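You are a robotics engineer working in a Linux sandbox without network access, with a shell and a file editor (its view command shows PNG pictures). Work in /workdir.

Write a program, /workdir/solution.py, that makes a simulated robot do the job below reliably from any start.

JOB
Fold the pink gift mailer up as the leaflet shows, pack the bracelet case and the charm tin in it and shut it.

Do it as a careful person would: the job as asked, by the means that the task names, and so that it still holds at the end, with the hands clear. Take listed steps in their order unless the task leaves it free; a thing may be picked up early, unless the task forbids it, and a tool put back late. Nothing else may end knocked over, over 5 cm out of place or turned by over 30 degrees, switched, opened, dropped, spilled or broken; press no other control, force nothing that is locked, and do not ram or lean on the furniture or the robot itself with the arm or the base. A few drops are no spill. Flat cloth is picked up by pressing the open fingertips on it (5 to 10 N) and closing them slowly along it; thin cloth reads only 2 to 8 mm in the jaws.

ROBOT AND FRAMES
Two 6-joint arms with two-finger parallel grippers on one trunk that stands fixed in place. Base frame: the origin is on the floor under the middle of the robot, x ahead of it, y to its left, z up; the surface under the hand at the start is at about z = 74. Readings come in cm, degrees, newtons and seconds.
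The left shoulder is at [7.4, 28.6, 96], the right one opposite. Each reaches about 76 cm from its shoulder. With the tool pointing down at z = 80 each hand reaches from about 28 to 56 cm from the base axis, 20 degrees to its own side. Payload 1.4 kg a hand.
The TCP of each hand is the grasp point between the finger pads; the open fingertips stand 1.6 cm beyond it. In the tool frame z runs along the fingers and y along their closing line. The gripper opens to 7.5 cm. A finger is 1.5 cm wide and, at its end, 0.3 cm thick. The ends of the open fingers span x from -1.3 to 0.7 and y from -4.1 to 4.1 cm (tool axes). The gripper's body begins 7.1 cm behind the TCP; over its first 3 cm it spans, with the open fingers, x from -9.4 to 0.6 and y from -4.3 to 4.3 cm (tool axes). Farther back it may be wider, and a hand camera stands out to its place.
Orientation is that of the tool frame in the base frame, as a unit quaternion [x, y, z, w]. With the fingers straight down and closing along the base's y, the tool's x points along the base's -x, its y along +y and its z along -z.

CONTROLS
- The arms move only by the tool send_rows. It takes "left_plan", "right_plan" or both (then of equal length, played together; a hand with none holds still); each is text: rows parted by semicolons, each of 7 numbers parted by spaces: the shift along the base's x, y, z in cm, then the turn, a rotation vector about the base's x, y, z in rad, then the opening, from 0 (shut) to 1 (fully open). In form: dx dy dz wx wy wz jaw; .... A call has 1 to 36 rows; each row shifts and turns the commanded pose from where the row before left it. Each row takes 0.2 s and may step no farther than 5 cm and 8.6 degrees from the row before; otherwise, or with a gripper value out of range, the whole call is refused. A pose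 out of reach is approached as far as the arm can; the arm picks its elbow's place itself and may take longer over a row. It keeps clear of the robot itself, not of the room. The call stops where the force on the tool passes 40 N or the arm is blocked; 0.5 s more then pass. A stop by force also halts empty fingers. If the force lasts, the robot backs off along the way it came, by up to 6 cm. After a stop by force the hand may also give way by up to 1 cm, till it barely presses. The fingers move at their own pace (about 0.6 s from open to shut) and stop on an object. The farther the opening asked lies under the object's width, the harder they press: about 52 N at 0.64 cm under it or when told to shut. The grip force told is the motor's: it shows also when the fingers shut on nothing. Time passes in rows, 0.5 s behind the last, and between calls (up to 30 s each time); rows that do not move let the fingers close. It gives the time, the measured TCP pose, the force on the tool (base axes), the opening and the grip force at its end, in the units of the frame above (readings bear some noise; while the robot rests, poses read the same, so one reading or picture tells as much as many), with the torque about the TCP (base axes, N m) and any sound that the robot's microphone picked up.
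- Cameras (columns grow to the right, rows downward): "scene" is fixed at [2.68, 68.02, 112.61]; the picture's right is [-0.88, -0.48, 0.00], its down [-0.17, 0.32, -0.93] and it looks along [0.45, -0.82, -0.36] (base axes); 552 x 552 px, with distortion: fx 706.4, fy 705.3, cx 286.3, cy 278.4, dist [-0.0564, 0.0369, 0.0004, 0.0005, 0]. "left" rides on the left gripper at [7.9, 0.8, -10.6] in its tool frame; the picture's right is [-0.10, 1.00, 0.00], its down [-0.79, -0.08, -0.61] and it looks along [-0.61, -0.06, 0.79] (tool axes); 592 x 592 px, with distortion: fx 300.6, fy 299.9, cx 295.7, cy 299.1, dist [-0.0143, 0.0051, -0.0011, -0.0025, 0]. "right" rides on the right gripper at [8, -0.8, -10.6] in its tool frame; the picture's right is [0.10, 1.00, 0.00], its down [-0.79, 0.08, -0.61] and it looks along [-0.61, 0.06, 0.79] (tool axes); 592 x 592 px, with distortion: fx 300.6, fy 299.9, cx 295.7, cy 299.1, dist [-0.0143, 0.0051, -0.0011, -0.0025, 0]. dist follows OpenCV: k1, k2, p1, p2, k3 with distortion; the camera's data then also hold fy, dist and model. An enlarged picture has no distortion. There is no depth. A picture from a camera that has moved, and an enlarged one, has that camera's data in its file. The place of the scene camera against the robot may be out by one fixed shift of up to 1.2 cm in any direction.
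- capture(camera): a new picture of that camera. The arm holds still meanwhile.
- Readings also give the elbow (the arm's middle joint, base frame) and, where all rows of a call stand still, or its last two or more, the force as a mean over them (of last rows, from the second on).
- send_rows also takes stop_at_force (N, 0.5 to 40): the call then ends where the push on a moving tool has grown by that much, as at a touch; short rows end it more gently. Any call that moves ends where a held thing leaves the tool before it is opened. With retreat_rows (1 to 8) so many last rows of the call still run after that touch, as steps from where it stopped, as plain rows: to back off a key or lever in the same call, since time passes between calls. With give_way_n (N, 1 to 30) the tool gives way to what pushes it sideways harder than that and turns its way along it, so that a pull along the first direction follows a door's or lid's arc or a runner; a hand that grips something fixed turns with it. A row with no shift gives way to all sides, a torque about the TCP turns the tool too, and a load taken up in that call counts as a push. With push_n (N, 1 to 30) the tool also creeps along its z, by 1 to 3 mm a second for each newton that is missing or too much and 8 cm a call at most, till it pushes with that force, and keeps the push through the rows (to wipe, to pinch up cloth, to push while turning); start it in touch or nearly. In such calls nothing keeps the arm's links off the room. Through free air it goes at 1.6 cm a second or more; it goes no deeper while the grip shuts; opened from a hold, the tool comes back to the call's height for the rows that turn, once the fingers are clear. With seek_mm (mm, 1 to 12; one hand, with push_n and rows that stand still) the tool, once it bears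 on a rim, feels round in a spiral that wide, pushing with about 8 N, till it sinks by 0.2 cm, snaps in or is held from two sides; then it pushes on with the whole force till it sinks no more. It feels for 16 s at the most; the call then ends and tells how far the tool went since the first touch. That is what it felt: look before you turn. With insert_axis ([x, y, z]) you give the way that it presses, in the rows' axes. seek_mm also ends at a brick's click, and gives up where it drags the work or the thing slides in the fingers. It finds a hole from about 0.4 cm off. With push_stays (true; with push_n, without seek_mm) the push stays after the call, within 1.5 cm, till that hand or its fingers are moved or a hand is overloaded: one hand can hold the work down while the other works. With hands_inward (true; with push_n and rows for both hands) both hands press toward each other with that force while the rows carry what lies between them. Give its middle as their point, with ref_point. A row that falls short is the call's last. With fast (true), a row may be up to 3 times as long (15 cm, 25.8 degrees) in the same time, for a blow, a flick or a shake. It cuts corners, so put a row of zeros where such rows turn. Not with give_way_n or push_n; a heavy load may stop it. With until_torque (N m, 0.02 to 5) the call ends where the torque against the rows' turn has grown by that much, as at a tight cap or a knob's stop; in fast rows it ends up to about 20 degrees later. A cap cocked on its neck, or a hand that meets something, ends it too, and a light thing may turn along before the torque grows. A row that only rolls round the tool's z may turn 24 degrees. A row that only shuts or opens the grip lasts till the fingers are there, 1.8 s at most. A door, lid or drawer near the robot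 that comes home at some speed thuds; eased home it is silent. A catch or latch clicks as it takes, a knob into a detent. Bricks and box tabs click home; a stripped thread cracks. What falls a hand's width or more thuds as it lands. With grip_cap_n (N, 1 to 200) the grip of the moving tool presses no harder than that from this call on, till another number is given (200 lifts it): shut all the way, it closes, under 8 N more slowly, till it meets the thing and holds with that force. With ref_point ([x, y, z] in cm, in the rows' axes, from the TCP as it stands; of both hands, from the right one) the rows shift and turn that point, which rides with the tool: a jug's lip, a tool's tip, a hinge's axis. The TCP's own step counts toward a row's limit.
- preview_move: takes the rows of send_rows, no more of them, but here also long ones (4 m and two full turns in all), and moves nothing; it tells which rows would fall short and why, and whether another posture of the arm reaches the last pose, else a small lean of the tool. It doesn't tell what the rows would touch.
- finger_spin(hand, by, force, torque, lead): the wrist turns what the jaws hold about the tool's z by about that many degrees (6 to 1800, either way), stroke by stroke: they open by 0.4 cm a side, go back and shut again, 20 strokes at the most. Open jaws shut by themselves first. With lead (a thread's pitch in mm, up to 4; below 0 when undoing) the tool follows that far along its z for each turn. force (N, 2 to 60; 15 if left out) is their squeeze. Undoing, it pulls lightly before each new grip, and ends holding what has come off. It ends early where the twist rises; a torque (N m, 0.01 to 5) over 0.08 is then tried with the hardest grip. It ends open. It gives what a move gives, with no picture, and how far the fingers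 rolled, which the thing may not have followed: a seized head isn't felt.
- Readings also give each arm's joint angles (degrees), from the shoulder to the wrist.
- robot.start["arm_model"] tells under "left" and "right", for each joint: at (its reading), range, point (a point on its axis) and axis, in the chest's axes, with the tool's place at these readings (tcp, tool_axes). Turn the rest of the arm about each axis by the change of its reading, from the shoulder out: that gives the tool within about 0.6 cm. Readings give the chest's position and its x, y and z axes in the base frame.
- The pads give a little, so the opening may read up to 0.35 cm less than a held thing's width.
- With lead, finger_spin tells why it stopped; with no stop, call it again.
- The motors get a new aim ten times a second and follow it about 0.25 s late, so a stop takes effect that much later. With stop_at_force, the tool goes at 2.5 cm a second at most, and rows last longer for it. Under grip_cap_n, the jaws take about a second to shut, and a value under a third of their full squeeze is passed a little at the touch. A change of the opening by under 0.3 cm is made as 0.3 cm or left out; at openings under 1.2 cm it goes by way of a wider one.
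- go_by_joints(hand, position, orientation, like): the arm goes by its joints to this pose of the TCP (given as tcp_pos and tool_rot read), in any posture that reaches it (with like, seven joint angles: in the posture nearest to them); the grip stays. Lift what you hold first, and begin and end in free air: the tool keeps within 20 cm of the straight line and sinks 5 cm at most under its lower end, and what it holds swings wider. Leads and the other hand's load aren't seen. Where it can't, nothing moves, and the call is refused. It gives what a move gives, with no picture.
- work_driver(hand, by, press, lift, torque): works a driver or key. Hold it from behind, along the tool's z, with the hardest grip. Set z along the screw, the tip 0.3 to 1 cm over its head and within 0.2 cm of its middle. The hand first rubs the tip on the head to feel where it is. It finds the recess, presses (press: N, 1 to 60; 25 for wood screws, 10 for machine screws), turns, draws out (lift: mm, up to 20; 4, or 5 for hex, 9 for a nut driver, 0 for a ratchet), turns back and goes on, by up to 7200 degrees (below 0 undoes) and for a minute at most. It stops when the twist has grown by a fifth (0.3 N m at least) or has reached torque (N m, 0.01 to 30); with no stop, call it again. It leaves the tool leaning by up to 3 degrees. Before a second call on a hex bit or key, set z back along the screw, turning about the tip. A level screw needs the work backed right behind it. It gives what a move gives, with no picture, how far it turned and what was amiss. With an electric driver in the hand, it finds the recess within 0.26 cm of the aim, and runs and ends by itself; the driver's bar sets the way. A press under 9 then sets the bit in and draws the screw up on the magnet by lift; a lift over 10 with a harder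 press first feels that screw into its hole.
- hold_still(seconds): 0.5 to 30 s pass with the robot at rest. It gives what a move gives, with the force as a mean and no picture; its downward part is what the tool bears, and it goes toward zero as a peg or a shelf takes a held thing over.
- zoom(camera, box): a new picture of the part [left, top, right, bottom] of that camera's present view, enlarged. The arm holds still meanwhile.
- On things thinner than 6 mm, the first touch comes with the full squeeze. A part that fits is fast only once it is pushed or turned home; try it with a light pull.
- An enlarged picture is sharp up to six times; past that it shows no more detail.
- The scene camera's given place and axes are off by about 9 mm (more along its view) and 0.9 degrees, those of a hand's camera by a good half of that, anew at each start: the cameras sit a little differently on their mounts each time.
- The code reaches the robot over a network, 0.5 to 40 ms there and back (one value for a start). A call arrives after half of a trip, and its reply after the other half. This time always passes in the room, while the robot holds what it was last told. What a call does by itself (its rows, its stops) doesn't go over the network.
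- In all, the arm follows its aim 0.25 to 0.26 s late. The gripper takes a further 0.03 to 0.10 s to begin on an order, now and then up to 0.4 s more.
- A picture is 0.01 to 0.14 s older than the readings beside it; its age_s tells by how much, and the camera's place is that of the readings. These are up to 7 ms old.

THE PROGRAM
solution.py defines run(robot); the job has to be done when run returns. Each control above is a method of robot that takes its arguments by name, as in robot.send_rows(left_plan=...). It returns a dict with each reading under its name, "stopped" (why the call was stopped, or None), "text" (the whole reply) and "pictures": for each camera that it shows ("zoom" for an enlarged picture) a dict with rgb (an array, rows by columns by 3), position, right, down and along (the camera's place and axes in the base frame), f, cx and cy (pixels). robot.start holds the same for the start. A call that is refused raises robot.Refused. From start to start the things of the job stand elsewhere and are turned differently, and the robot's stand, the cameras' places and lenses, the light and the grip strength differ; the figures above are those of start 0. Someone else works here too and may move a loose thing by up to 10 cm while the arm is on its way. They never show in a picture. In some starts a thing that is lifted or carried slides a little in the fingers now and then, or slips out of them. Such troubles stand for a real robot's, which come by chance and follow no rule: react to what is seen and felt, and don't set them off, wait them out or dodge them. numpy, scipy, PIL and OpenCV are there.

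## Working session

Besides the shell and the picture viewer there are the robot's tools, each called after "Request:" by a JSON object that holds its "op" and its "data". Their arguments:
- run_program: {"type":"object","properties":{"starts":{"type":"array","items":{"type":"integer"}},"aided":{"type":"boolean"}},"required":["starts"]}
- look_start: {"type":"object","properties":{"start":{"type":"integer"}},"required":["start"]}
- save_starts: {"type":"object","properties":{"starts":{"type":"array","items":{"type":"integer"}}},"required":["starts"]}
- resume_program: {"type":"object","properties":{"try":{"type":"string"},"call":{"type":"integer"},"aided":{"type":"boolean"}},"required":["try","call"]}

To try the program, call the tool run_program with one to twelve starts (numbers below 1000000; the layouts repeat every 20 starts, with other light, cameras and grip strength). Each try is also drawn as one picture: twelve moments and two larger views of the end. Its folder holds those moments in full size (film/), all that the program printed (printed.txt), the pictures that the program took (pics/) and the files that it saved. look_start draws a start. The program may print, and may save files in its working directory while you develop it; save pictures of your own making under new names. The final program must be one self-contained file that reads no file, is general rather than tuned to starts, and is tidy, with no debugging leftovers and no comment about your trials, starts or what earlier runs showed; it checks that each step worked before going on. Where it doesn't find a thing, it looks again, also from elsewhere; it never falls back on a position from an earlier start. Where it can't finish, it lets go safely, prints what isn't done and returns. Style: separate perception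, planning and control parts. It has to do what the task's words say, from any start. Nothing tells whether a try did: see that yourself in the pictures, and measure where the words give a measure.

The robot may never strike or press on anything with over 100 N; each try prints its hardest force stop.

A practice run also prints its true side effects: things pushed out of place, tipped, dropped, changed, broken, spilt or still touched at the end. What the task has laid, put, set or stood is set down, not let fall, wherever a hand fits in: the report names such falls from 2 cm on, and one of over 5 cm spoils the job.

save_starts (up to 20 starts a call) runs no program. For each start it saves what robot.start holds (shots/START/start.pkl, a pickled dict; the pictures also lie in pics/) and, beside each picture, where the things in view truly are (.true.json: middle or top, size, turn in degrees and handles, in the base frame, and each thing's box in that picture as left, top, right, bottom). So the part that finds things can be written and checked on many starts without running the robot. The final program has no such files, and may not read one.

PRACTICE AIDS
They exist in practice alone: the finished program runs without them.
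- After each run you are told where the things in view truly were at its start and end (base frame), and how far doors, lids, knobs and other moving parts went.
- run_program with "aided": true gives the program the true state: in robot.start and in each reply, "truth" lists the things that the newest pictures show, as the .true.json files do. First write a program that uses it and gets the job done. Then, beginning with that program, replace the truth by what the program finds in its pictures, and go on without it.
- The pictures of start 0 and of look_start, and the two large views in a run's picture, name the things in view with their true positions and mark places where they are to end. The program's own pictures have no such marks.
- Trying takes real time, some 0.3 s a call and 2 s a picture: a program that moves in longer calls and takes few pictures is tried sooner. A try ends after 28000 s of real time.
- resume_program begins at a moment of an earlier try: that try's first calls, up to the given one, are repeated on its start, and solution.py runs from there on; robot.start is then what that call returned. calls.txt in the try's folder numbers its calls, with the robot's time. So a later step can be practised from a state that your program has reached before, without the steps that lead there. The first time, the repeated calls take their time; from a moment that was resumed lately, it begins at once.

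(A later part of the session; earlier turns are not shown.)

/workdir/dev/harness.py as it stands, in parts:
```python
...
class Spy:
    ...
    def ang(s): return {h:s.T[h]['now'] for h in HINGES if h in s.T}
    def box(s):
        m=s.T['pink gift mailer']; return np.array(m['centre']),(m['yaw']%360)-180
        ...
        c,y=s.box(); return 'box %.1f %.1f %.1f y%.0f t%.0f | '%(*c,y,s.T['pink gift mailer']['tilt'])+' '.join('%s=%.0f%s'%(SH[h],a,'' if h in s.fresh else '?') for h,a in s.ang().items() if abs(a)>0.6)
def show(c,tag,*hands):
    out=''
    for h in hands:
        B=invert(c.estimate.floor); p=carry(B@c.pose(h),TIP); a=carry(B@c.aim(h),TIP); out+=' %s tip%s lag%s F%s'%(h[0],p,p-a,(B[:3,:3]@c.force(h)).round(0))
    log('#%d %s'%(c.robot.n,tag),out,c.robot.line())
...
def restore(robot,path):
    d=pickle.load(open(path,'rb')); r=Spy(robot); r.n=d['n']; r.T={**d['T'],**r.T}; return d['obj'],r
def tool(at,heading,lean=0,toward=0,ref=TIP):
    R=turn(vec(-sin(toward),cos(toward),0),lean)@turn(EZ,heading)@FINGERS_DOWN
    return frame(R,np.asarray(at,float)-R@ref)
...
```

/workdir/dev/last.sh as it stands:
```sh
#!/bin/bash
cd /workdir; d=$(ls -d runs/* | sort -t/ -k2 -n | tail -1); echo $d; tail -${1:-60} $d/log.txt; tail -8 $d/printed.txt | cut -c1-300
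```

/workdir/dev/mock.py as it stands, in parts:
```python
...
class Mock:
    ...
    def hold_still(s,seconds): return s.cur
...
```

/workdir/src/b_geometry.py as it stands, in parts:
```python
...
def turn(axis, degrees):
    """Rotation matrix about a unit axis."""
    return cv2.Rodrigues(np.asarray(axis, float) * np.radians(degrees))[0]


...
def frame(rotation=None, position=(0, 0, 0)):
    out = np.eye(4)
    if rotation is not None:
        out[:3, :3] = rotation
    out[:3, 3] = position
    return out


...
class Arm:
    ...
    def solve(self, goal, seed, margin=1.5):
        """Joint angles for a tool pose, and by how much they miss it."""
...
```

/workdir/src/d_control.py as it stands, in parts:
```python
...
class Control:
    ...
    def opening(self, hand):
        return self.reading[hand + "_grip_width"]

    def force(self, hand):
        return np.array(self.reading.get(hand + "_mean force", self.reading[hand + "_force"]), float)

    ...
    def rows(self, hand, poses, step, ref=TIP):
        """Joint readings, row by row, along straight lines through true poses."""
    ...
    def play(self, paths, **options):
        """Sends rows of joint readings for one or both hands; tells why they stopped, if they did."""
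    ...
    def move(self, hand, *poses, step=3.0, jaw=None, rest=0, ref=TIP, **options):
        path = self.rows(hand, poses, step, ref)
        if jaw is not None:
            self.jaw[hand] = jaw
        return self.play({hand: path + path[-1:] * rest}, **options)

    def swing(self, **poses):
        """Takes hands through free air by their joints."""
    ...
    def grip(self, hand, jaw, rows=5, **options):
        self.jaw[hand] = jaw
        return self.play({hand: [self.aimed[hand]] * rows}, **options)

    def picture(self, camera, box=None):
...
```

View /tmp/a.png

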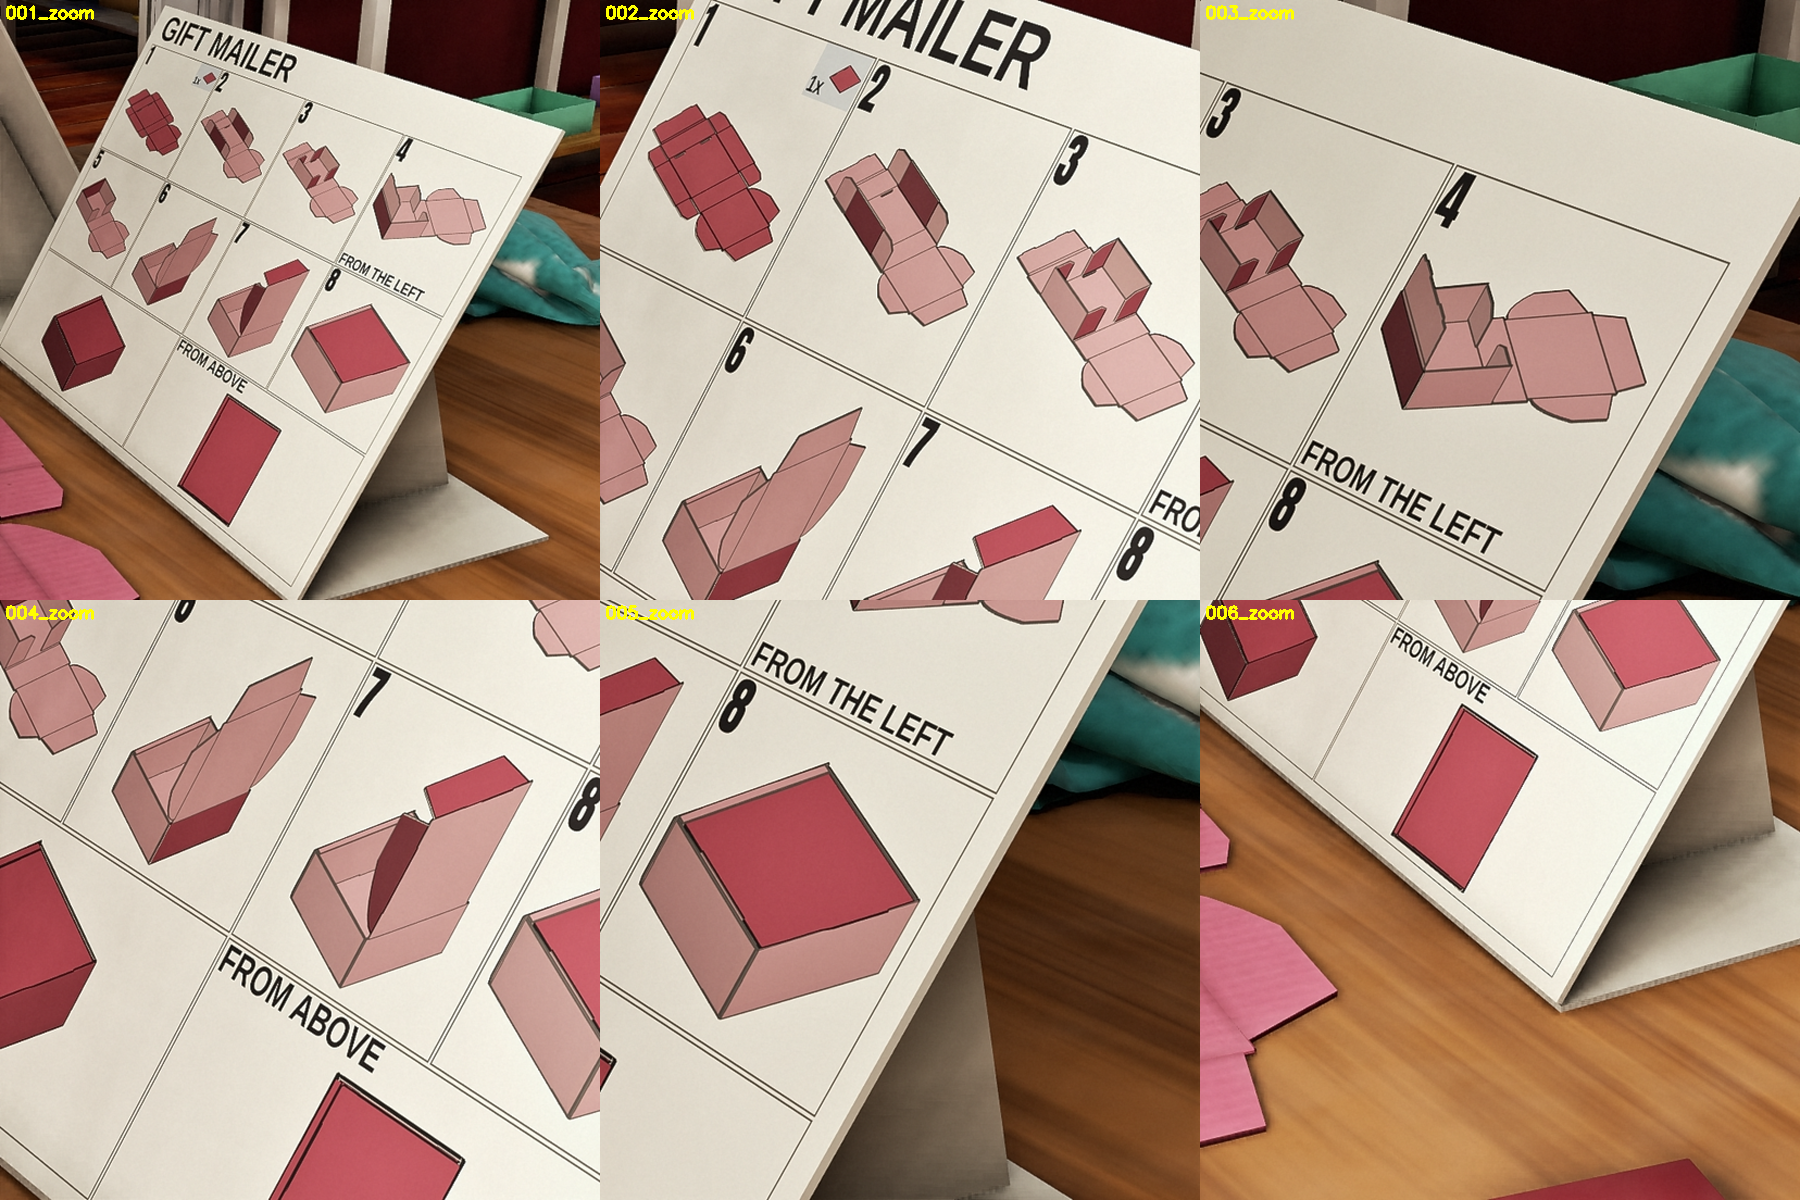

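```bash
cd /workdir; cat >> dev/harness.py <<'EOF'
def M(c,at,heading,lean=0,toward=0,ref=TIP):
    """Tool pose given in mailer axes, z from the table."""
    x,y,_,_,_,yaw=c.estimate.mean[c.estimate.POSE]
    return frame(turn(EZ,yaw),(x,y,TABLE))@tool(at,heading,lean,toward,ref)
def sync(c):
    cen,yaw=c.robot.box(); e=c.estimate; e.mean[54:56]=cen[:2]; e.mean[59]=yaw
def both(c,step=3.0,rest=0,**kw):
    opts={k:kw.pop(k) for k in list(kw) if k not in HANDS}
    paths={h:c.rows(h,ps,step) for h,ps in kw.items()}
    return c.play({h:p+p[-1:]*rest for h,p in paths.items()},**opts)
EOF
cat > solution.py <<'EOF'
import sys,re; sys.path.insert(0,'/workdir/dev')
from harness import *
def run(robot):
    c,r=restore(robot,'/workdir/runs/008_start14/ck_cal.pkl'); c.robot=r; e=c.estimate
    c.picture('scene')
    H=lambda z:M(c,(-2,-6,z),60,20,-110)
    c.swing(right=H(8),left=M(c,(16,4,8),-90,15,70))
    c.move('right',H(1),H(-0.3),step=1); show(c,'hold','right')
    def P(phi,r,extra=0): return M(c,(8.65+r*cos(phi)+extra,4,max(0.15+r*sin(phi),0)-0.15),-90,15,70)
    c.move('left',M(c,(15.3,4,1),-90,15,70),M(c,(15.3,4,-0.15),-90,15,70),step=1); show(c,'down','left')
    c.move('left',M(c,(14.3,4,-0.15),-90,15,70),step=0.5); show(c,'in','left')
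    for phi in (5,10,20,30,45,60,75):
        c.move('left',M(c,(8.65+5.73*cos(phi)-0.1,4,5.73*sin(phi)*(1 if phi<35 else 0.85)-0.25),-90,15,70),step=0.5); show(c,'phi%d'%phi,'left')
        if phi in(10,45): c.picture('scene'); c.picture('right')
    for phi in (90,110,130,150):
        Q=lambda a:M(c,(8.65+4.8*cos(a)+0.4*sin(a),4,4.8*sin(a)-0.4*cos(a)),-90,15,70)
        c.move('left',*[Q(a) for a in range(75,phi+1,5)],step=1); c.picture('scene'); show(c,'push%d'%phi,'left')
        c.move('left',*[Q(a) for a in range(phi,39,-10)],step=1.5); show(c,'rel','left')
        c.robot.hold_still(seconds=10); show(c,'wait10','left')
EOF
python3 dev/mock.py 14 /workdir/runs/008_start14/ck_cal.pkl
```

```text
Traceback (most recent call last):
  File "/workdir/dev/mock.py", line 40, in <module>
    runpy.run_path('/workdir/solution.py')['run'](Mock(int(sys.argv[1]),sys.argv[2] if len(sys.argv)>2 else None)); print('mock ok')
    ~~~~~~~~~~~~~~~~~~~~~~~~~~~~~~~~~~~~~~~~~~~~~^^^^^^^^^^^^^^^^^^^^^^^^^^^^^^^^^^^^^^^^^^^^^^^^^^^^^^^^^^^^^^^^^
  File "/workdir/solution.py", line 7, in run
    c.swing(right=H(8),left=M(c,(16,4,8),-90,15,70))
    ~~~~~~~^^^^^^^^^^^^^^^^^^^^^^^^^^^^^^^^^^^^^^^^^
  File "/workdir/src/d_control.py", line 115, in swing
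    raise Trouble(f"the {hand} hand cannot reach its place")
harness.Trouble: the left hand cannot reach its place
```

```bash
cd /workdir; cat > /tmp/r.py <<'EOF'
import sys; sys.path.insert(0,'/workdir/dev')
from harness import *
st=pickle.load(open('/workdir/shots/14/start.pkl','rb'))
A={h:Arm(st['arm_model'][h],np.array(st['chest position'])) for h in HANDS}
print(A['left'].points, A['left'].axes, A['left'].limits)
def ok(h,p):
    a=A[h]
    for seed in (a.rest,):
        q,m=a.solve(p,seed,3)
        if m<0.1: return True
    return False
for z in (74,80,88):
  for y in (-5,10,25):
    print('z',z,'y',y)
    for hd,ln,tw in ((-90,0,0),(-90,15,90),(-90,30,90),(-90,15,0),(-90,15,180),(-90,30,180),(0,0,0),(0,20,90),(0,40,90),(0,20,180),(-150,0,0),(60,0,0)):
        xs=[x for x in range(16,76,2) if ok('left',tool((x,y,z),hd,ln,tw))]
        print('   ',(hd,ln,tw),(xs[0],xs[-1]) if xs else None,end='')
    print()
EOF
python3 /tmp/r.py
```

```text
[[  6.    30.02  91.9 ]
 [  7.88  29.33  95.99]
 [ 15.99  26.38 120.94]
 [ 39.64  17.77 119.25]
 [ 43.41  16.41 111.88]
 [ 39.73  17.77 108.32]] [[ 0.    0.   -1.  ]
 [ 0.34  0.94  0.  ]
 [ 0.34  0.94  0.  ]
 [ 0.34  0.94  0.  ]
 [ 0.94 -0.34  0.01]
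 [-0.01 -0.    1.  ]] [[-148.  173.]
 [ -88.  118.]
 [   2.  175.]
 [ -88.   88.]
 [   2.  178.]
 [-118.  118.]]
z 74 y -5
    (-90, 0, 0) (16, 42)    (-90, 15, 90) (16, 48)    (-90, 30, 90) (16, 52)    (-90, 15, 0) (16, 34)    (-90, 15, 180) (16, 48)    (-90, 30, 180) (16, 54)    (0, 0, 0) (16, 42)    (0, 20, 90) (16, 48)    (0, 40, 90) (16, 52)    (0, 20, 180) (16, 50)    (-150, 0, 0) (16, 48)    (60, 0, 0) (26, 46)
z 74 y 10
    (-90, 0, 0) (16, 52)    (-90, 15, 90) (16, 56)    (-90, 30, 90) (16, 58)    (-90, 15, 0) (16, 46)    (-90, 15, 180) (16, 60)    (-90, 30, 180) (16, 66)    (0, 0, 0) (16, 50)    (0, 20, 90) (16, 54)    (0, 40, 90) (16, 54)    (0, 20, 180) (16, 60)    (-150, 0, 0) (16, 42)    (60, 0, 0) (16, 54)
z 74 y 25
    (-90, 0, 0) (16, 58)    (-90, 15, 90) (18, 58)    (-90, 30, 90) (18, 58)    (-90, 15, 0) (16, 50)    (-90, 15, 180) (20, 64)    (-90, 30, 180) (28, 70)    (0, 0, 0) (16, 54)    (0, 20, 90) (16, 54)    (0, 40, 90) (16, 54)    (0, 20, 180) (22, 62)    (-150, 0, 0) (20, 20)    (60, 0, 0) (16, 56)
z 80 y -5
    (-90, 0, 0) (16, 40)    (-90, 15, 90) (16, 46)    (-90, 30, 90) (16, 52)    (-90, 15, 0) (16, 32)    (-90, 15, 180) (16, 48)    (-90, 30, 180) (16, 54)    (0, 0, 0) (16, 40)    (0, 20, 90) (16, 46)    (0, 40, 90) (16, 52)    (0, 20, 180) (16, 50)    (-150, 0, 0) (16, 46)    (60, 0, 0) (26, 46)
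z 80 y 10
    (-90, 0, 0) (16, 52)    (-90, 15, 90) (16, 54)    (-90, 30, 90) (16, 58)    (-90, 15, 0) (16, 44)    (-90, 15, 180) (16, 58)    (-90, 30, 180) (16, 66)    (0, 0, 0) (16, 50)    (0, 20, 90) (16, 52)    (0, 40, 90) (16, 54)    (0, 20, 180) (16, 58)    (-150, 0, 0) (16, 42)    (60, 0, 0) (16, 52)
z 80 y 25
    (-90, 0, 0) (16, 56)    (-90, 15, 90) (16, 58)    (-90, 30, 90) (16, 58)    (-90, 15, 0) (16, 48)    (-90, 15, 180) (16, 64)    (-90, 30, 180) (16, 70)    (0, 0, 0) (16, 52)    (0, 20, 90) (16, 54)    (0, 40, 90) (16, 52)    (0, 20, 180) (16, 62)    (-150, 0, 0) (16, 20)    (60, 0, 0) (16, 56)
z 88 y -5
    (-90, 0, 0) (16, 34)    (-90, 15, 90) (16, 44)    (-90, 30, 90) (16, 50)    (-90, 15, 0) (16, 26)    (-90, 15, 180) (16, 44)    (-90, 30, 180) (16, 52)    (0, 0, 0) (16, 36)    (0, 20, 90) (16, 44)    (0, 40, 90) (16, 50)    (0, 20, 180) (16, 46)    (-150, 0, 0) (16, 42)    (60, 0, 0) (26, 42)
z 88 y 10
    (-90, 0, 0) (16, 48)    (-90, 15, 90) (16, 52)    (-90, 30, 90) (16, 54)    (-90, 15, 0) (16, 38)    (-90, 15, 180) (16, 56)    (-90, 30, 180) (16, 64)    (0, 0, 0) (16, 46)    (0, 20, 90) (16, 50)    (0, 40, 90) (16, 52)    (0, 20, 180) (16, 56)    (-150, 0, 0) (16, 42)    (60, 0, 0) (16, 50)
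z 88 y 25
    (-90, 0, 0) (16, 54)    (-90, 15, 90) (16, 54)    (-90, 30, 90) (16, 54)    (-90, 15, 0) (16, 42)    (-90, 15, 180) (16, 62)    (-90, 30, 180) (16, 68)    (0, 0, 0) (16, 50)    (0, 20, 90) (16, 50)    (0, 40, 90) (16, 50)    (0, 20, 180) (16, 60)    (-150, 0, 0) (16, 20)    (60, 0, 0) (16, 52)
```

```bash
cd /workdir; cat > solution.py <<'EOF'
import sys,re; sys.path.insert(0,'/workdir/dev')
from harness import *
def run(robot):
    c,r=restore(robot,'/workdir/runs/008_start14/ck_cal.pkl'); c.robot=r; e=c.estimate
    c.picture('scene')
    H=lambda z:M(c,(-2,-6,z),60,20,-110)
    L=lambda x,z:M(c,(x,6,z),-90,22,95)
    c.swing(right=H(8),left=L(15,5))
    c.move('right',H(1),H(-0.3),step=1); show(c,'hold','right')
    c.move('left',L(15.3,1),L(15.3,-0.15),step=1); show(c,'down','left')
    c.move('left',L(14.3,-0.15),step=0.5); show(c,'in','left')
    for phi in (5,10,20,30,45,60,75):
        c.move('left',L(8.65+5.73*cos(phi)-0.1,5.73*sin(phi)*(1 if phi<35 else 0.85)-0.25),step=0.5); show(c,'phi%d'%phi,'left')
        if phi in(10,45): c.picture('scene'); c.picture('right')
    for phi in (90,110,130,150):
        Q=lambda a:L(8.65+4.8*cos(a)+0.4*sin(a),4.8*sin(a)-0.4*cos(a))
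        c.move('left',*[Q(a) for a in range(75,phi+1,5)],step=1); c.picture('scene'); show(c,'push%d'%phi,'left')
        c.move('left',*[Q(a) for a in range(phi,39,-10)],step=1.5); show(c,'rel','left')
        c.robot.hold_still(seconds=10); show(c,'wait10','left')
EOF
python3 dev/mock.py 14 /workdir/runs/008_start14/ck_cal.pkl
```

```text
mock ok
```

Request:
{"op": "resume_program", "data": {"try": "008_start14", "call": 29, "aided": true}}

```text
start 14: the program ran to its end; ended at 132 s after 32 calls; force stops 0; side effects: gift mailer is still touched; picture: runs/011_start14/film.png
truly, at the start (base frame, cm): pink gift mailer middle [38.2, 3.9, 74.1], turned 177.0 degrees; bracelet case middle [41.8, -40.7, 74.9], turned 24.0 degrees; pink gift mailer inside top [38.2, 3.7, 74.3], turned 177.0 degrees; charm tin middle [38.3, 33.7, 74.8], turned -66.0 degrees; pink gift mailer wall top middle [38.8, 17.6, 74.1], turned to -0.0 degrees (shut 90.0, open 0.0); pink gift mailer front wall middle [38.7, 14.4, 74.1], turned to -0.0 degrees (shut 90.0, open 0.0); pink gift mailer inner wall middle [38.9, 20.7, 74.1], turned to -0.0 degrees (shut 90.0, open 0.0); pink gift mailer right front ear middle [27.2, 14.6, 74.1], turned to -0.0 degrees (shut 90.0, open 0.0); pink gift mailer left front ear middle [50.1, 13.6, 74.1], turned to -0.0 degrees (shut 90.0, open 0.0); pink gift mailer right lid wing middle [26.8, -16.5, 74.1], turned to 0.0 degrees (shut 90.0, open 0.0); pink gift mailer right side middle [26.7, 4.4, 74.1], turned to -0.0 degrees (shut 90.0, open 0.0); pink gift mailer lid middle [37.2, -16.6, 74.1], turned to 0.0 degrees (shut 90.0, open 0.0); pink gift mailer right back ear middle [26.2, -5.9, 74.1], turned to 0.0 degrees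 (shut 90.0, open 0.0); pink gift mailer back wall middle [37.7, -6.7, 74.1], turned to -0.0 degrees (shut 90.0, open 0.0); pink gift mailer lid flap middle [36.8, -26.2, 74.1], turned to 0.0 degrees (shut 90.0, open 0.0); pink gift mailer left side middle [49.7, 3.3, 74.1], turned to -0.0 degrees (shut 90.0, open 0.0)
truly, at the end (base frame, cm): pink gift mailer middle [38.2, 3.9, 74.1], turned 177.0 degrees; bracelet case middle [41.8, -40.7, 74.9], turned 24.0 degrees; pink gift mailer inside top [38.2, 3.8, 74.3], turned 177.0 degrees; charm tin middle [38.3, 33.7, 74.8], turned -66.0 degrees; pink gift mailer back wall middle [37.7, -6.6, 74.1], turned to 0.1 degrees (shut 90.0, open 0.0); pink gift mailer left front ear middle [50.2, 13.7, 74.2], turned to -0.0 degrees (shut 90.0, open 0.0); pink gift mailer left side middle [49.7, 3.4, 74.2], turned to 1.3 degrees (shut 90.0, open 0.0); pink gift mailer right back ear middle [26.3, -5.8, 74.2], turned to 0.1 degrees (shut 90.0, open 0.0); pink gift mailer right side middle [26.7, 4.5, 74.2], turned to 0.1 degrees (shut 90.0, open 0.0); pink gift mailer front wall middle [38.7, 14.5, 74.2], turned to -0.0 degrees (shut 90.0, open 0.0); pink gift mailer lid middle [37.3, -16.6, 74.2], turned to -0.1 degrees (shut 90.0, open 0.0); pink gift mailer left back ear middle [49.2, -6.8, 74.2], turned to 0.0 degrees (shut 90.0, open 0.0); pink gift mailer wall top middle [38.8, 17.6, 74.2], turned to -0.0 degrees (shut 90.0, open 0.0); pink gift mailer right lid wing middle [26.9, -16.4, 74.2], turned to 0.0 degrees (shut 90.0, open 0.0); pink gift mailer inner wall middle [39.0, 20.8, 74.2], turned to -0.0 degrees (shut 90.0, open 0.0); pink gift mailer left lid wing middle [47.6, -17.4, 74.2], turned to -0.0 degrees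 (shut 90.0, open 0.0)
truly, parts that move: pink gift mailer wall top turns from 90 (shut) to 0 (open) degrees: -0 at the start, -0 to -0 on the way, -0 at the end; pink gift mailer front wall turns from 90 (shut) to 0 (open) degrees: -0 at the start, -0 to -0 on the way, -0 at the end; pink gift mailer inner wall turns from 90 (shut) to 0 (open) degrees: -0 at the start, -0 to -0 on the way, -0 at the end; pink gift mailer right front ear turns from 90 (shut) to 0 (open) degrees: -0 at the start, -0 to -0 on the way, -0 at the end; pink gift mailer left front ear turns from 90 (shut) to 0 (open) degrees: -0 at the start, -0 to -0 on the way, -0 at the end; pink gift mailer right lid wing turns from 90 (shut) to 0 (open) degrees: 0 at the start, 0 to 0 on the way, 0 at the end; pink gift mailer right side turns from 90 (shut) to 0 (open) degrees: -0 at the start, -0 to 0.1 on the way, 0.1 at the end; pink gift mailer lid turns from 90 (shut) to 0 (open) degrees: 0 at the start, -0.1 to 0 on the way, -0.1 at the end
```

```bash
cd /workdir; dev/last.sh
```

```text
runs/011_start14
#32 hold  r tip[-2.19 -6.35  0.11] lag[-0.19 -0.34  0.56] F[-2. -4. 17.] box 38.2 3.9 74.1 y-3 t0 | 
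#33 down  l tip[15.16  6.09  0.04] lag[-0.14  0.09  0.34] F[-3.  1.  5.] box 38.2 3.9 74.1 y-3 t0 | 
#34 in  l tip[15.04  5.94  0.06] lag[ 0.74 -0.05  0.35] F[ 2. -0.  3.] box 38.2 3.9 74.1 y-3 t0 | 
#35 phi5  l tip[14.98  5.93  0.12] lag[ 0.72 -0.07  0.02] F[-1.  1.  1.] box 38.2 3.9 74.1 y-3 t0 | 
#36 phi10  l tip[14.55  5.99  0.23] lag[ 0.36 -0.01 -0.37] F[ 6. -0. -3.] box 38.2 3.9 74.1 y-3 t0 | 
#39 phi20  l tip[14.11  6.03  1.3 ] lag[ 0.18  0.03 -0.26] F[10. -2. -1.] box 38.2 3.9 74.1 y-3 t0 | fS=1
#40 phi30  l tip[13.74  6.05  2.18] lag[ 0.23  0.05 -0.28] F[ 9. -3. -2.] box 38.2 3.9 74.1 y-3 t0 | fS=1
#41 phi45  l tip[12.41  6.13  2.67] lag[-0.19  0.13 -0.38] F[10. -2. -3.] box 38.2 3.9 74.1 y-3 t0 | fS=1
#44 phi60  l tip[11.17  6.09  3.51] lag[-0.24  0.08 -0.3 ] F[ 9. -2. -2.] box 38.2 3.9 74.1 y-3 t0 | fS=1
#45 phi75  l tip[9.74 6.2  4.02] lag[-0.29  0.2  -0.29] F[ 8. -2. -2.] box 38.2 3.9 74.1 y-3 t0 | fS=1
#47 push90  l tip[8.89 6.15 4.42] lag[-0.16  0.15 -0.23] F[ 8. -2. -2.] box 38.2 3.9 74.1 y-3 t0 | fS=1
#48 rel  l tip[12.74  5.91  2.79] lag[ 0.16 -0.09  0.17] F[-9.  2.  1.] box 38.2 3.9 74.1 y-3 t0 | fS=1
#49 wait10  l tip[12.74  5.91  2.79] lag[ 0.16 -0.09  0.17] F[-9.  2.  1.] box 38.2 3.9 74.1 y-3 t0 | fS=1
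#51 push110  l tip[7.14 6.05 4.23] lag[-0.24  0.04 -0.27] F[ 9. -1. -2.] box 38.2 3.9 74.1 y-3 t0 | fS=1
#52 rel  l tip[12.66  5.88  2.81] lag[ 0.08 -0.13  0.19] F[-9.  2.  1.] box 38.2 3.9 74.1 y-3 t0 | fS=1
#53 wait10  l tip[12.66  5.88  2.81] lag[ 0.08 -0.13  0.19] F[-9.  2.  1.] box 38.2 3.9 74.1 y-3 t0 | fS=1
#55 push130  l tip[5.64 6.09 3.61] lag[-0.23  0.09 -0.17] F[ 6. -2. -2.] box 38.2 3.9 74.1 y-3 t0 | fS=1
#56 rel  l tip[12.66  5.88  2.81] lag[ 0.08 -0.12  0.19] F[-10.   2.   0.] box 38.2 3.9 74.1 y-3 t0 | fS=1
#57 wait10  l tip[12.66  5.88  2.81] lag[ 0.08 -0.12  0.19] F[-10.   2.   0.] box 38.2 3.9 74.1 y-3 t0 | fS=1
#59 push150  l tip[4.44 6.05 2.44] lag[-0.25  0.04 -0.16] F[ 7. -1. -2.] box 38.2 3.9 74.1 y-3 t0 | fS=1
#60 rel  l tip[12.7   5.98  2.8 ] lag[ 0.12 -0.02  0.17] F[-9.  2.  2.] box 38.2 3.9 74.1 y-3 t0 | fS=1
#61 wait10  l tip[12.7   5.98  2.8 ] lag[ 0.12 -0.02  0.17] F[-9.  2.  2.] box 38.2 3.9 74.1 y-3 t0 | fS=1
```

```bash
cd /workdir; cat > solution.py <<'EOF'
import sys,re; sys.path.insert(0,'/workdir/dev')
from harness import *
def run(robot):
    c,r=restore(robot,'/workdir/runs/008_start14/ck_cal.pkl'); c.robot=r; e=c.estimate
    c.picture('scene')
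    H=lambda z:M(c,(-2,-6,z),60,20,-110)
    L=lambda x,z:M(c,(x,6,z),-90,22,95)
    c.swing(right=H(8),left=L(15,5))
    c.move('right',H(1),H(-0.3),step=1); show(c,'hold','right'); c.picture('scene')
    for d,z0 in ((0.6,0.0),(1.0,0.0),(1.5,0.0),(2.0,-0.1)):
        sync(c)
        c.move('left',L(15.2,1),L(15.2,z0-0.1),step=1); show(c,'down','left')
        c.move('left',L(14.7,z0+0.1),L(14.6-d,z0+0.1),step=0.5); show(c,'in %.1f'%d,'left')
        for phi in (8,16,24):
            c.move('left',L(8.65+5.73*cos(phi)+0.22-d,5.73*sin(phi)),step=0.5); show(c,'phi%d'%phi,'left')
        if r.ang()['far side']>10: break
        c.move('left',L(15.2,2))
    c.picture('scene'); c.picture('right')
    for phi in (35,45,60,75):
        c.move('left',L(8.65+5.73*cos(phi)+0.22-d*0.7,5.73*sin(phi)*(1 if phi<40 else 0.85)-0.25),step=0.5); show(c,'phi%d'%phi,'left')
    for phi in (90,110,130,150):
        Q=lambda a:L(8.65+4.8*cos(a)+0.4*sin(a),4.8*sin(a)-0.4*cos(a))
        c.move('left',*[Q(a) for a in range(75,phi+1,5)],step=1); c.picture('scene'); show(c,'push%d'%phi,'left')
        c.move('left',*[Q(a) for a in range(phi,39,-10)],step=1.5); show(c,'rel','left')
        c.robot.hold_still(seconds=10); show(c,'wait10')
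EOF
python3 dev/mock.py 14 /workdir/runs/008_start14/ck_cal.pkl
```

```text
mock ok
```

Request:
{"op": "resume_program", "data": {"try": "008_start14", "call": 29, "aided": true}}

```text
start 14: the program ran to its end; ended at 153 s after 49 calls; force stops 0; side effects: gift mailer is still touched; picture: runs/012_start14/film.png
truly, at the start (base frame, cm): pink gift mailer middle [38.2, 3.9, 74.1], turned 177.0 degrees; bracelet case middle [41.8, -40.7, 74.9], turned 24.0 degrees; pink gift mailer inside top [38.2, 3.7, 74.3], turned 177.0 degrees; charm tin middle [38.3, 33.7, 74.8], turned -66.0 degrees; pink gift mailer wall top middle [38.8, 17.6, 74.1], turned to -0.0 degrees (shut 90.0, open 0.0); pink gift mailer front wall middle [38.7, 14.4, 74.1], turned to -0.0 degrees (shut 90.0, open 0.0); pink gift mailer inner wall middle [38.9, 20.7, 74.1], turned to -0.0 degrees (shut 90.0, open 0.0); pink gift mailer right front ear middle [27.2, 14.6, 74.1], turned to -0.0 degrees (shut 90.0, open 0.0); pink gift mailer left front ear middle [50.1, 13.6, 74.1], turned to -0.0 degrees (shut 90.0, open 0.0); pink gift mailer right lid wing middle [26.8, -16.5, 74.1], turned to 0.0 degrees (shut 90.0, open 0.0); pink gift mailer right side middle [26.7, 4.4, 74.1], turned to -0.0 degrees (shut 90.0, open 0.0); pink gift mailer lid middle [37.2, -16.6, 74.1], turned to 0.0 degrees (shut 90.0, open 0.0); pink gift mailer right back ear middle [26.2, -5.9, 74.1], turned to 0.0 degrees (shut 90.0, open 0.0); pink gift mailer back wall middle [37.7, -6.7, 74.1], turned to -0.0 degrees (shut 90.0, open 0.0); pink gift mailer lid flap middle [36.8, -26.2, 74.1], turned to 0.0 degrees (shut 90.0, open 0.0); pink gift mailer left side middle [49.7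, 3.3, 74.1], turned to -0.0 degrees (shut 90.0, open 0.0)
truly, at the end (base frame, cm): pink gift mailer middle [38.0, 4.2, 74.1], turned 179.0 degrees; bracelet case middle [41.8, -40.7, 74.9], turned 24.0 degrees; pink gift mailer inside top [38.0, 4.1, 74.3], turned 179.0 degrees; charm tin middle [38.3, 33.7, 74.8], turned -66.0 degrees; pink gift mailer back wall middle [37.8, -6.3, 74.1], turned to 0.1 degrees (shut 90.0, open 0.0); pink gift mailer left front ear middle [49.6, 14.3, 74.2], turned to 0.2 degrees (shut 90.0, open 0.0); pink gift mailer left side middle [49.5, 4.0, 74.2], turned to 0.1 degrees (shut 90.0, open 0.0); pink gift mailer right back ear middle [26.3, -5.9, 74.2], turned to 1.0 degrees (shut 90.0, open 0.0); pink gift mailer right side middle [26.5, 4.4, 74.2], turned to 0.1 degrees (shut 90.0, open 0.0); pink gift mailer lid middle [37.7, -16.3, 74.2], turned to -0.1 degrees (shut 90.0, open 0.0); pink gift mailer front wall middle [38.1, 14.7, 74.2], turned to -0.0 degrees (shut 90.0, open 0.0); pink gift mailer left back ear middle [49.3, -6.2, 74.2], turned to 0.9 degrees (shut 90.0, open 0.0); pink gift mailer wall top middle [38.2, 17.9, 74.2], turned to -0.0 degrees (shut 90.0, open 0.0); pink gift mailer right lid wing middle [27.3, -16.5, 74.2], turned to 0.0 degrees (shut 90.0, open 0.0); pink gift mailer inner wall middle [38.2, 21.1, 74.2], turned to -0.0 degrees (shut 90.0, open 0.0); pink gift mailer left lid wing middle [48.0, -16.8, 74.2], turned to -0.0 degrees (shut 90.0, open 0.0)
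truly, parts that move: pink gift mailer wall top turns from 90 (shut) to 0 (open) degrees: -0 at the start, -0 to -0 on the way, -0 at the end; pink gift mailer front wall turns from 90 (shut) to 0 (open) degrees: -0 at the start, -0 to -0 on the way, -0 at the end; pink gift mailer inner wall turns from 90 (shut) to 0 (open) degrees: -0 at the start, -0 to -0 on the way, -0 at the end; pink gift mailer right front ear turns from 90 (shut) to 0 (open) degrees: -0 at the start, -0 to -0 on the way, -0 at the end; pink gift mailer left front ear turns from 90 (shut) to 0 (open) degrees: -0 at the start, -0 to 0.2 on the way, 0.2 at the end; pink gift mailer right lid wing turns from 90 (shut) to 0 (open) degrees: 0 at the start, 0 to 0 on the way, 0 at the end; pink gift mailer right side turns from 90 (shut) to 0 (open) degrees: -0 at the start, -0 to 0.1 on the way, 0.1 at the end; pink gift mailer lid turns from 90 (shut) to 0 (open) degrees: 0 at the start, -0.2 to 0 on the way, -0.1 at the end
```

```bash
cd /workdir; dev/last.sh
```

```text
runs/012_start14
#32 hold  r tip[-2.18 -6.32  0.13] lag[-0.17 -0.32  0.58] F[-2. -3. 16.] box 38.2 3.9 74.1 y-3 t0 | 
#34 down  l tip[15.08  6.1   0.06] lag[-0.12  0.1   0.31] F[-7.  2.  4.] box 38.2 3.9 74.1 y-3 t0 | 
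#35 in 0.6  l tip[14.9   5.9   0.13] lag[ 0.9  -0.1   0.18] F[10. -1.  2.] box 38.2 3.9 74.1 y-3 t0 | 
#36 phi8  l tip[14.45  5.97  0.32] lag[ 0.51 -0.04 -0.33] F[ 1.  1. -4.] box 38.2 3.9 74.1 y-3 t0 | fS=1
#37 phi16  l tip[13.99  6.08  1.15] lag[ 0.21  0.08 -0.28] F[10. -3. -2.] box 38.2 3.9 74.1 y-3 t0 | fS=1
#38 phi24  l tip[13.74  6.07  1.92] lag[ 0.24  0.07 -0.26] F[ 8. -1. -2.] box 38.2 3.9 74.1 y-3 t0 | fS=1
#40 down  l tip[15.1   6.03  0.1 ] lag[-0.1   0.02  0.35] F[0. 1. 3.] box 38.2 3.9 74.1 y-3 t0 | fS=1
#41 in 1.0  l tip[14.82  5.76  0.13] lag[ 1.22 -0.24  0.18] F[10. -1.  0.] box 38.2 3.9 74.1 y-3 t0 | fS=1
#42 phi8  l tip[14.38  5.87  0.48] lag[ 0.83 -0.13 -0.16] F[ 9. -2. -4.] box 38.2 3.9 74.1 y-3 t0 | fS=4
#43 phi16  l tip[13.56  6.09  1.23] lag[ 0.19  0.09 -0.2 ] F[10. -3. -2.] box 38.2 3.9 74.1 y-2 t0 | fS=1
#44 phi24  l tip[13.18  6.07  1.91] lag[ 0.08  0.07 -0.27] F[ 8. -3. -2.] box 38.2 3.9 74.1 y-2 t0 | fS=1
#46 down  l tip[15.05  6.03  0.06] lag[-0.15  0.03  0.31] F[-10.   2.   3.] box 38.2 3.9 74.1 y-2 t0 | fS=1
#47 in 1.5  l tip[14.38  5.81  0.16] lag[ 1.28 -0.19  0.2 ] F[11. -1. -1.] box 38.2 3.9 74.1 y-2 t0 | fS=1
#48 phi8  l tip[14.33  5.89  0.58] lag[ 1.29 -0.11 -0.07] F[ 6. -0. -5.] box 38.1 3.9 74.1 y-2 t0 | fS=5
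#49 phi16  l tip[13.2   6.05  1.26] lag[ 0.32  0.05 -0.17] F[ 9. -2. -3.] box 38.1 4.0 74.1 y-2 t0 | nBE=1
#50 phi24  l tip[12.75  6.09  2.  ] lag[ 0.15  0.09 -0.18] F[ 9. -3. -2.] box 38.1 4.0 74.1 y-2 t0 | nBE=1
#52 down  l tip[14.97  6.1   0.04] lag[-0.23  0.1   0.39] F[-4.  1.  4.] box 38.1 4.0 74.1 y-2 t0 | nBE=1
#53 in 2.0  l tip[14.25  5.88  0.11] lag[ 1.65 -0.12  0.26] F[10. -1. -1.] box 38.1 4.0 74.1 y-2 t0 | nBE=1
#54 phi8  l tip[14.19  5.98  0.67] lag[ 1.64 -0.02  0.03] F[ 6.  0. -3.] box 38.1 4.0 74.1 y-2 t0 | fS=5 nBE=1
#55 phi16  l tip[14.01  6.09  1.39] lag[ 1.64  0.09 -0.04] F[11. -0. -4.] box 38.0 4.1 74.3 y-1 t1 | B=1 fS=9 fBE=1 nBE=1
#56 phi24  l tip[13.83  6.16  2.16] lag[ 1.73  0.16 -0.02] F[12. -1. -4.] box 38.0 4.1 74.6 y-1 t3 | B=3 fS=11 fBE=2 nBE=3
#59 phi35  l tip[12.17  6.19  2.62] lag[ 0.    0.19 -0.27] F[ 1. -1. -4.] box 37.9 4.2 74.1 y-1 t0 | fBE=1 nBE=1
#60 phi45  l tip[11.27  6.26  2.84] lag[-0.25  0.26 -0.2 ] F[ 8. -1. -2.] box 37.9 4.2 74.1 y-1 t0 | fBE=1 nBE=1
#61 phi60  l tip[10.1   6.25  3.69] lag[-0.24  0.25 -0.13] F[ 8. -2. -2.] box 37.9 4.2 74.1 y-1 t0 | fBE=1 nBE=1
#62 phi75  l tip[8.7  6.21 4.21] lag[-0.25  0.2  -0.1 ] F[ 8. -2. -2.] box 37.9 4.2 74.1 y-1 t0 | fBE=1 nBE=1
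#64 push90  l tip[8.82 6.22 4.56] lag[-0.23  0.21 -0.09] F[ 8. -1. -2.] box 37.9 4.2 74.1 y-1 t0 | fBE=1 nBE=1
#65 rel  l tip[12.61  6.    2.94] lag[ 0.02 -0.    0.32] F[-9.  2.  0.] box 37.9 4.2 74.1 y-1 t0 | fBE=1 nBE=1
#66 wait10  box 37.9 4.2 74.1 y-1 t0 | fBE=1 nBE=1
#68 push110  l tip[7.09 6.09 4.43] lag[-0.29  0.09 -0.07] F[ 6. -2. -3.] box 38.0 4.2 74.1 y-1 t0 | fBE=1 nBE=1
#69 rel  l tip[12.54  5.88  2.96] lag[-0.04 -0.12  0.33] F[-10.   2.   1.] box 38.0 4.2 74.1 y-1 t0 | fBE=1 nBE=1
#70 wait10  box 38.0 4.2 74.1 y-1 t0 | fBE=1 nBE=1
#72 push130  l tip[5.47 6.06 3.74] lag[-0.4   0.06 -0.05] F[ 7. -2. -3.] box 38.0 4.2 74.1 y-1 t0 | fBE=1 nBE=1
#73 rel  l tip[12.54  5.87  2.96] lag[-0.04 -0.13  0.33] F[-8.  2.  1.] box 38.0 4.2 74.1 y-1 t0 | fBE=1 nBE=1
#74 wait10  box 38.0 4.2 74.1 y-1 t0 | fBE=1 nBE=1
#76 push150  l tip[4.29 5.96 2.52] lag[-0.41 -0.04 -0.08] F[ 6. -1. -2.] box 38.0 4.2 74.1 y-1 t0 | fBE=1 nBE=1
#77 rel  l tip[12.58  5.88  2.97] lag[-0.   -0.12  0.34] F[-9.  3.  0.] box 38.0 4.2 74.1 y-1 t0 | fBE=1 nBE=1
#78 wait10  box 38.0 4.2 74.1 y-1 t0 | fBE=1 nBE=1
```

```bash
cd /workdir; python3 - <<'EOF'
import re
s=open('dev/harness.py').read()
s=s.replace("def show(c,tag,*hands):\n    out=''","REC=[]\ndef show(c,tag,*hands):\n    out=''\n    REC.append(dict(tag=tag,reading={k:v for k,v in c.reading.items() if k not in('pictures','truth','text')},aimed=dict(c.aimed))); pickle.dump((REC,c.arms),open('rec.pkl','wb'))")
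s=s.replace("out+=' %s tip%s lag%s F%s'%(h[0],p,p-a,(B[:3,:3]@c.force(h)).round(0))","out+=' %s tip%s lag%s F%s'%(h[0],p,p-a,(B[:3,:3]@c.force(h)).round(0))+(' w%.2f g%.0f'%(c.opening(h),c.reading[h+'_grasp_force']) if c.opening(h)>0.1 else '')")
open('dev/harness.py','w').write(s)
EOF
cat > solution.py <<'EOF'
import sys,re; sys.path.insert(0,'/workdir/dev')
from harness import *
def run(robot):
    c,r=restore(robot,'/workdir/runs/008_start14/ck_cal.pkl'); c.robot=r; e=c.estimate
    c.picture('scene')
    H=lambda z:M(c,(-5,-9,z),60,20,-110)
    def G(phi,w,press,y=5,out=0):
        E=vec(8.65+5.73*cos(phi)+0.15*sin(phi)+out,0.15+5.73*sin(phi)-0.15*cos(phi)); rho=np.degrees(np.arcsin((E[1]-0.3)/w))
        return M(c,(E[0],y,E[1]-press),-90,rho,180,ref=vec(0.15,w/2,1.6))
    c.jaw['left']=1.0
    c.swing(right=H(8),left=G(0,7.5,-4,out=0.3))
    c.move('right',H(1),H(-0.3),step=1); show(c,'hold','right'); c.picture('scene')
    c.move('left',G(0,7.5,-1,out=0.3),G(0,7.5,0.8,out=0.3),step=1); show(c,'down','left'); c.picture('right')
    c.move('left',G(0,6.9,0.8),step=0.1,jaw=6.9/7.5,grip_cap_n=20); show(c,'pinch','left')
    for phi,w in ((10,6.55),(20,6.2),(30,5.9),(45,5.6),(60,5.3)):
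        c.move('left',G(phi,w,0.7),step=0.5,jaw=w/7.5); show(c,'phi%d'%phi,'left')
    c.picture('scene'); c.picture('right')
    c.grip('left',1.0); show(c,'open','left')
    c.move('left',G(60,7.5,-4)); show(c,'up','left')
    c.robot.hold_still(seconds=10); show(c,'wait10'); c.picture('scene')
EOF
python3 dev/mock.py 14 /workdir/runs/008_start14/ck_cal.pkl
```

```text
mock ok
```

Request:
{"op": "resume_program", "data": {"try": "008_start14", "call": 29, "aided": true}}

```text
start 14: the program ran to its end; ended at 82 s after 18 calls; force stops 0; side effects: gift mailer back is still touched; gift mailer left side is still touched; picture: runs/013_start14/film.png
truly, at the start (base frame, cm): pink gift mailer middle [38.2, 3.9, 74.1], turned 177.0 degrees; bracelet case middle [41.8, -40.7, 74.9], turned 24.0 degrees; pink gift mailer inside top [38.2, 3.7, 74.3], turned 177.0 degrees; charm tin middle [38.3, 33.7, 74.8], turned -66.0 degrees; pink gift mailer wall top middle [38.8, 17.6, 74.1], turned to -0.0 degrees (shut 90.0, open 0.0); pink gift mailer front wall middle [38.7, 14.4, 74.1], turned to -0.0 degrees (shut 90.0, open 0.0); pink gift mailer inner wall middle [38.9, 20.7, 74.1], turned to -0.0 degrees (shut 90.0, open 0.0); pink gift mailer right front ear middle [27.2, 14.6, 74.1], turned to -0.0 degrees (shut 90.0, open 0.0); pink gift mailer left front ear middle [50.1, 13.6, 74.1], turned to -0.0 degrees (shut 90.0, open 0.0); pink gift mailer right lid wing middle [26.8, -16.5, 74.1], turned to 0.0 degrees (shut 90.0, open 0.0); pink gift mailer right side middle [26.7, 4.4, 74.1], turned to -0.0 degrees (shut 90.0, open 0.0); pink gift mailer lid middle [37.2, -16.6, 74.1], turned to 0.0 degrees (shut 90.0, open 0.0);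 pink gift mailer right back ear middle [26.2, -5.9, 74.1], turned to 0.0 degrees (shut 90.0, open 0.0); pink gift mailer back wall middle [37.7, -6.7, 74.1], turned to -0.0 degrees (shut 90.0, open 0.0); pink gift mailer lid flap middle [36.8, -26.2, 74.1], turned to 0.0 degrees (shut 90.0, open 0.0); pink gift mailer left side middle [49.7, 3.3, 74.1], turned to -0.0 degrees (shut 90.0, open 0.0)
truly, at the end (base frame, cm): pink gift mailer middle [38.7, 4.0, 74.1], turned 175.0 degrees; bracelet case middle [41.8, -40.7, 74.9], turned 24.0 degrees; pink gift mailer inside top [38.7, 3.9, 74.3], turned 175.0 degrees; charm tin middle [38.3, 33.7, 74.8], turned -66.0 degrees; pink gift mailer back wall middle [37.8, -6.5, 74.1], turned to 0.0 degrees (shut 90.0, open 0.0); pink gift mailer left front ear middle [51.0, 13.3, 74.2], turned to 0.1 degrees (shut 90.0, open 0.0); pink gift mailer right back ear middle [26.4, -5.3, 74.2], turned to 0.1 degrees (shut 90.0, open 0.0); pink gift mailer left side middle [50.2, 3.1, 74.1], turned to 0.0 degrees (shut 90.0, open 0.0); pink gift mailer right side middle [27.2, 5.0, 74.2], turned to 0.1 degrees (shut 90.0, open 0.0); pink gift mailer lid middle [37.0, -16.4, 74.2], turned to 0.0 degrees (shut 90.0, open 0.0); pink gift mailer right lid wing middle [26.7, -15.9, 74.2], turned to 0.2 degrees (shut 90.0, open 0.0); pink gift mailer front wall middle [39.5, 14.5, 74.2], turned to 0.1 degrees (shut 90.0, open 0.0); pink gift mailer wall top middle [39.8, 17.7, 74.2], turned to -0.0 degrees (shut 90.0, open 0.0); pink gift mailer left back ear middle [49.3, -7.1, 74.2], turned to 0.1 degrees (shut 90.0, open 0.0); pink gift mailer inner wall middle [40.0, 20.8, 74.2], turned to -0.0 degrees (shut 90.0, open 0.0); pink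 gift mailer left lid wing middle [47.3, -17.6, 74.2], turned to 0.1 degrees (shut 90.0, open 0.0)
truly, parts that move: pink gift mailer wall top turns from 90 (shut) to 0 (open) degrees: -0 at the start, -0 to -0 on the way, -0 at the end; pink gift mailer front wall turns from 90 (shut) to 0 (open) degrees: -0 at the start, -0 to 0.2 on the way, 0.1 at the end; pink gift mailer inner wall turns from 90 (shut) to 0 (open) degrees: -0 at the start, -0 to -0 on the way, -0 at the end; pink gift mailer right front ear turns from 90 (shut) to 0 (open) degrees: -0 at the start, -0 to -0 on the way, -0 at the end; pink gift mailer left front ear turns from 90 (shut) to 0 (open) degrees: -0 at the start, -0 to 0.1 on the way, 0.1 at the end; pink gift mailer right lid wing turns from 90 (shut) to 0 (open) degrees: 0 at the start, 0 to 0.2 on the way, 0.2 at the end; pink gift mailer right side turns from 90 (shut) to 0 (open) degrees: -0 at the start, -0 to 0.1 on the way, 0.1 at the end; pink gift mailer lid turns from 90 (shut) to 0 (open) degrees: 0 at the start, 0 to 0.1 on the way, 0 at the end
```

```bash
cd /workdir; dev/last.sh
```

```text
runs/013_start14
#32 hold  r tip[-5.14 -9.34  0.05] lag[-0.14 -0.34  0.5 ] F[-3. -5. 20.] box 38.2 3.9 74.1 y-3 t0 | 
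#34 down  l tip[10.72  5.15 -0.06] lag[-0.21  0.15  0.74] F[ 2. -2. 12.] w7.47 g0 box 38.2 3.9 74.1 y-3 t0 | 
#36 pinch  l tip[10.87  5.14 -0.07] lag[-0.06  0.14  0.73] F[-9.  3.  7.] w6.97 g2 box 38.2 3.9 74.1 y-3 t0 | 
#37 phi10  l tip[10.91  5.12  0.45] lag[-0.15  0.12  0.65] F[ 6. -3.  9.] w6.50 g4 box 38.2 3.9 74.1 y-3 t0 | fS=9
#38 phi20  l tip[10.93  5.26  0.97] lag[-0.17  0.26  0.68] F[ 4. -3. 11.] w6.20 g0 box 38.2 3.9 74.1 y-3 t0 | 
#39 phi30  l tip[10.57  5.32  1.41] lag[-0.46  0.32  0.67] F[-2. -4. 15.] w5.88 g0 box 38.2 3.9 74.1 y-3 t0 | 
#40 phi45  l tip[11.24  4.98  2.01] lag[ 0.49 -0.02  0.66] F[-2.  3. 20.] w5.60 g0 box 38.6 4.0 74.1 y-4 t0 | 
  TEXT 41 left hand out of reach, approached as far as the arm can: row 1 (row 1: the arm would meet the other arm; short by 0.1 cm and 3.0 degrees)
#41 phi60  l tip[11.77  4.93  2.23] lag[0. 0. 0.] F[5. 6. 7.] w5.30 g0 box 38.7 4.0 74.1 y-5 t0 | 
#44 open  l tip[12.47  4.93  2.91] lag[ 0.64 -0.04  0.66] F[ 2.  4. 11.] w7.42 g0 box 38.7 4.0 74.1 y-5 t0 | 
  TEXT 45 left hand out of reach, approached as far as the arm can: row 1 (row 1: the arm would meet the other arm; short by 2.7 cm and 3.0 degrees)
#45 up  l tip[12.45  4.91  2.95] lag[0. 0. 0.] F[10.  0.  6.] w7.42 g0 box 38.7 4.0 74.1 y-5 t0 | 
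#46 wait10  box 38.7 4.0 74.1 y-5 t0 | 
```

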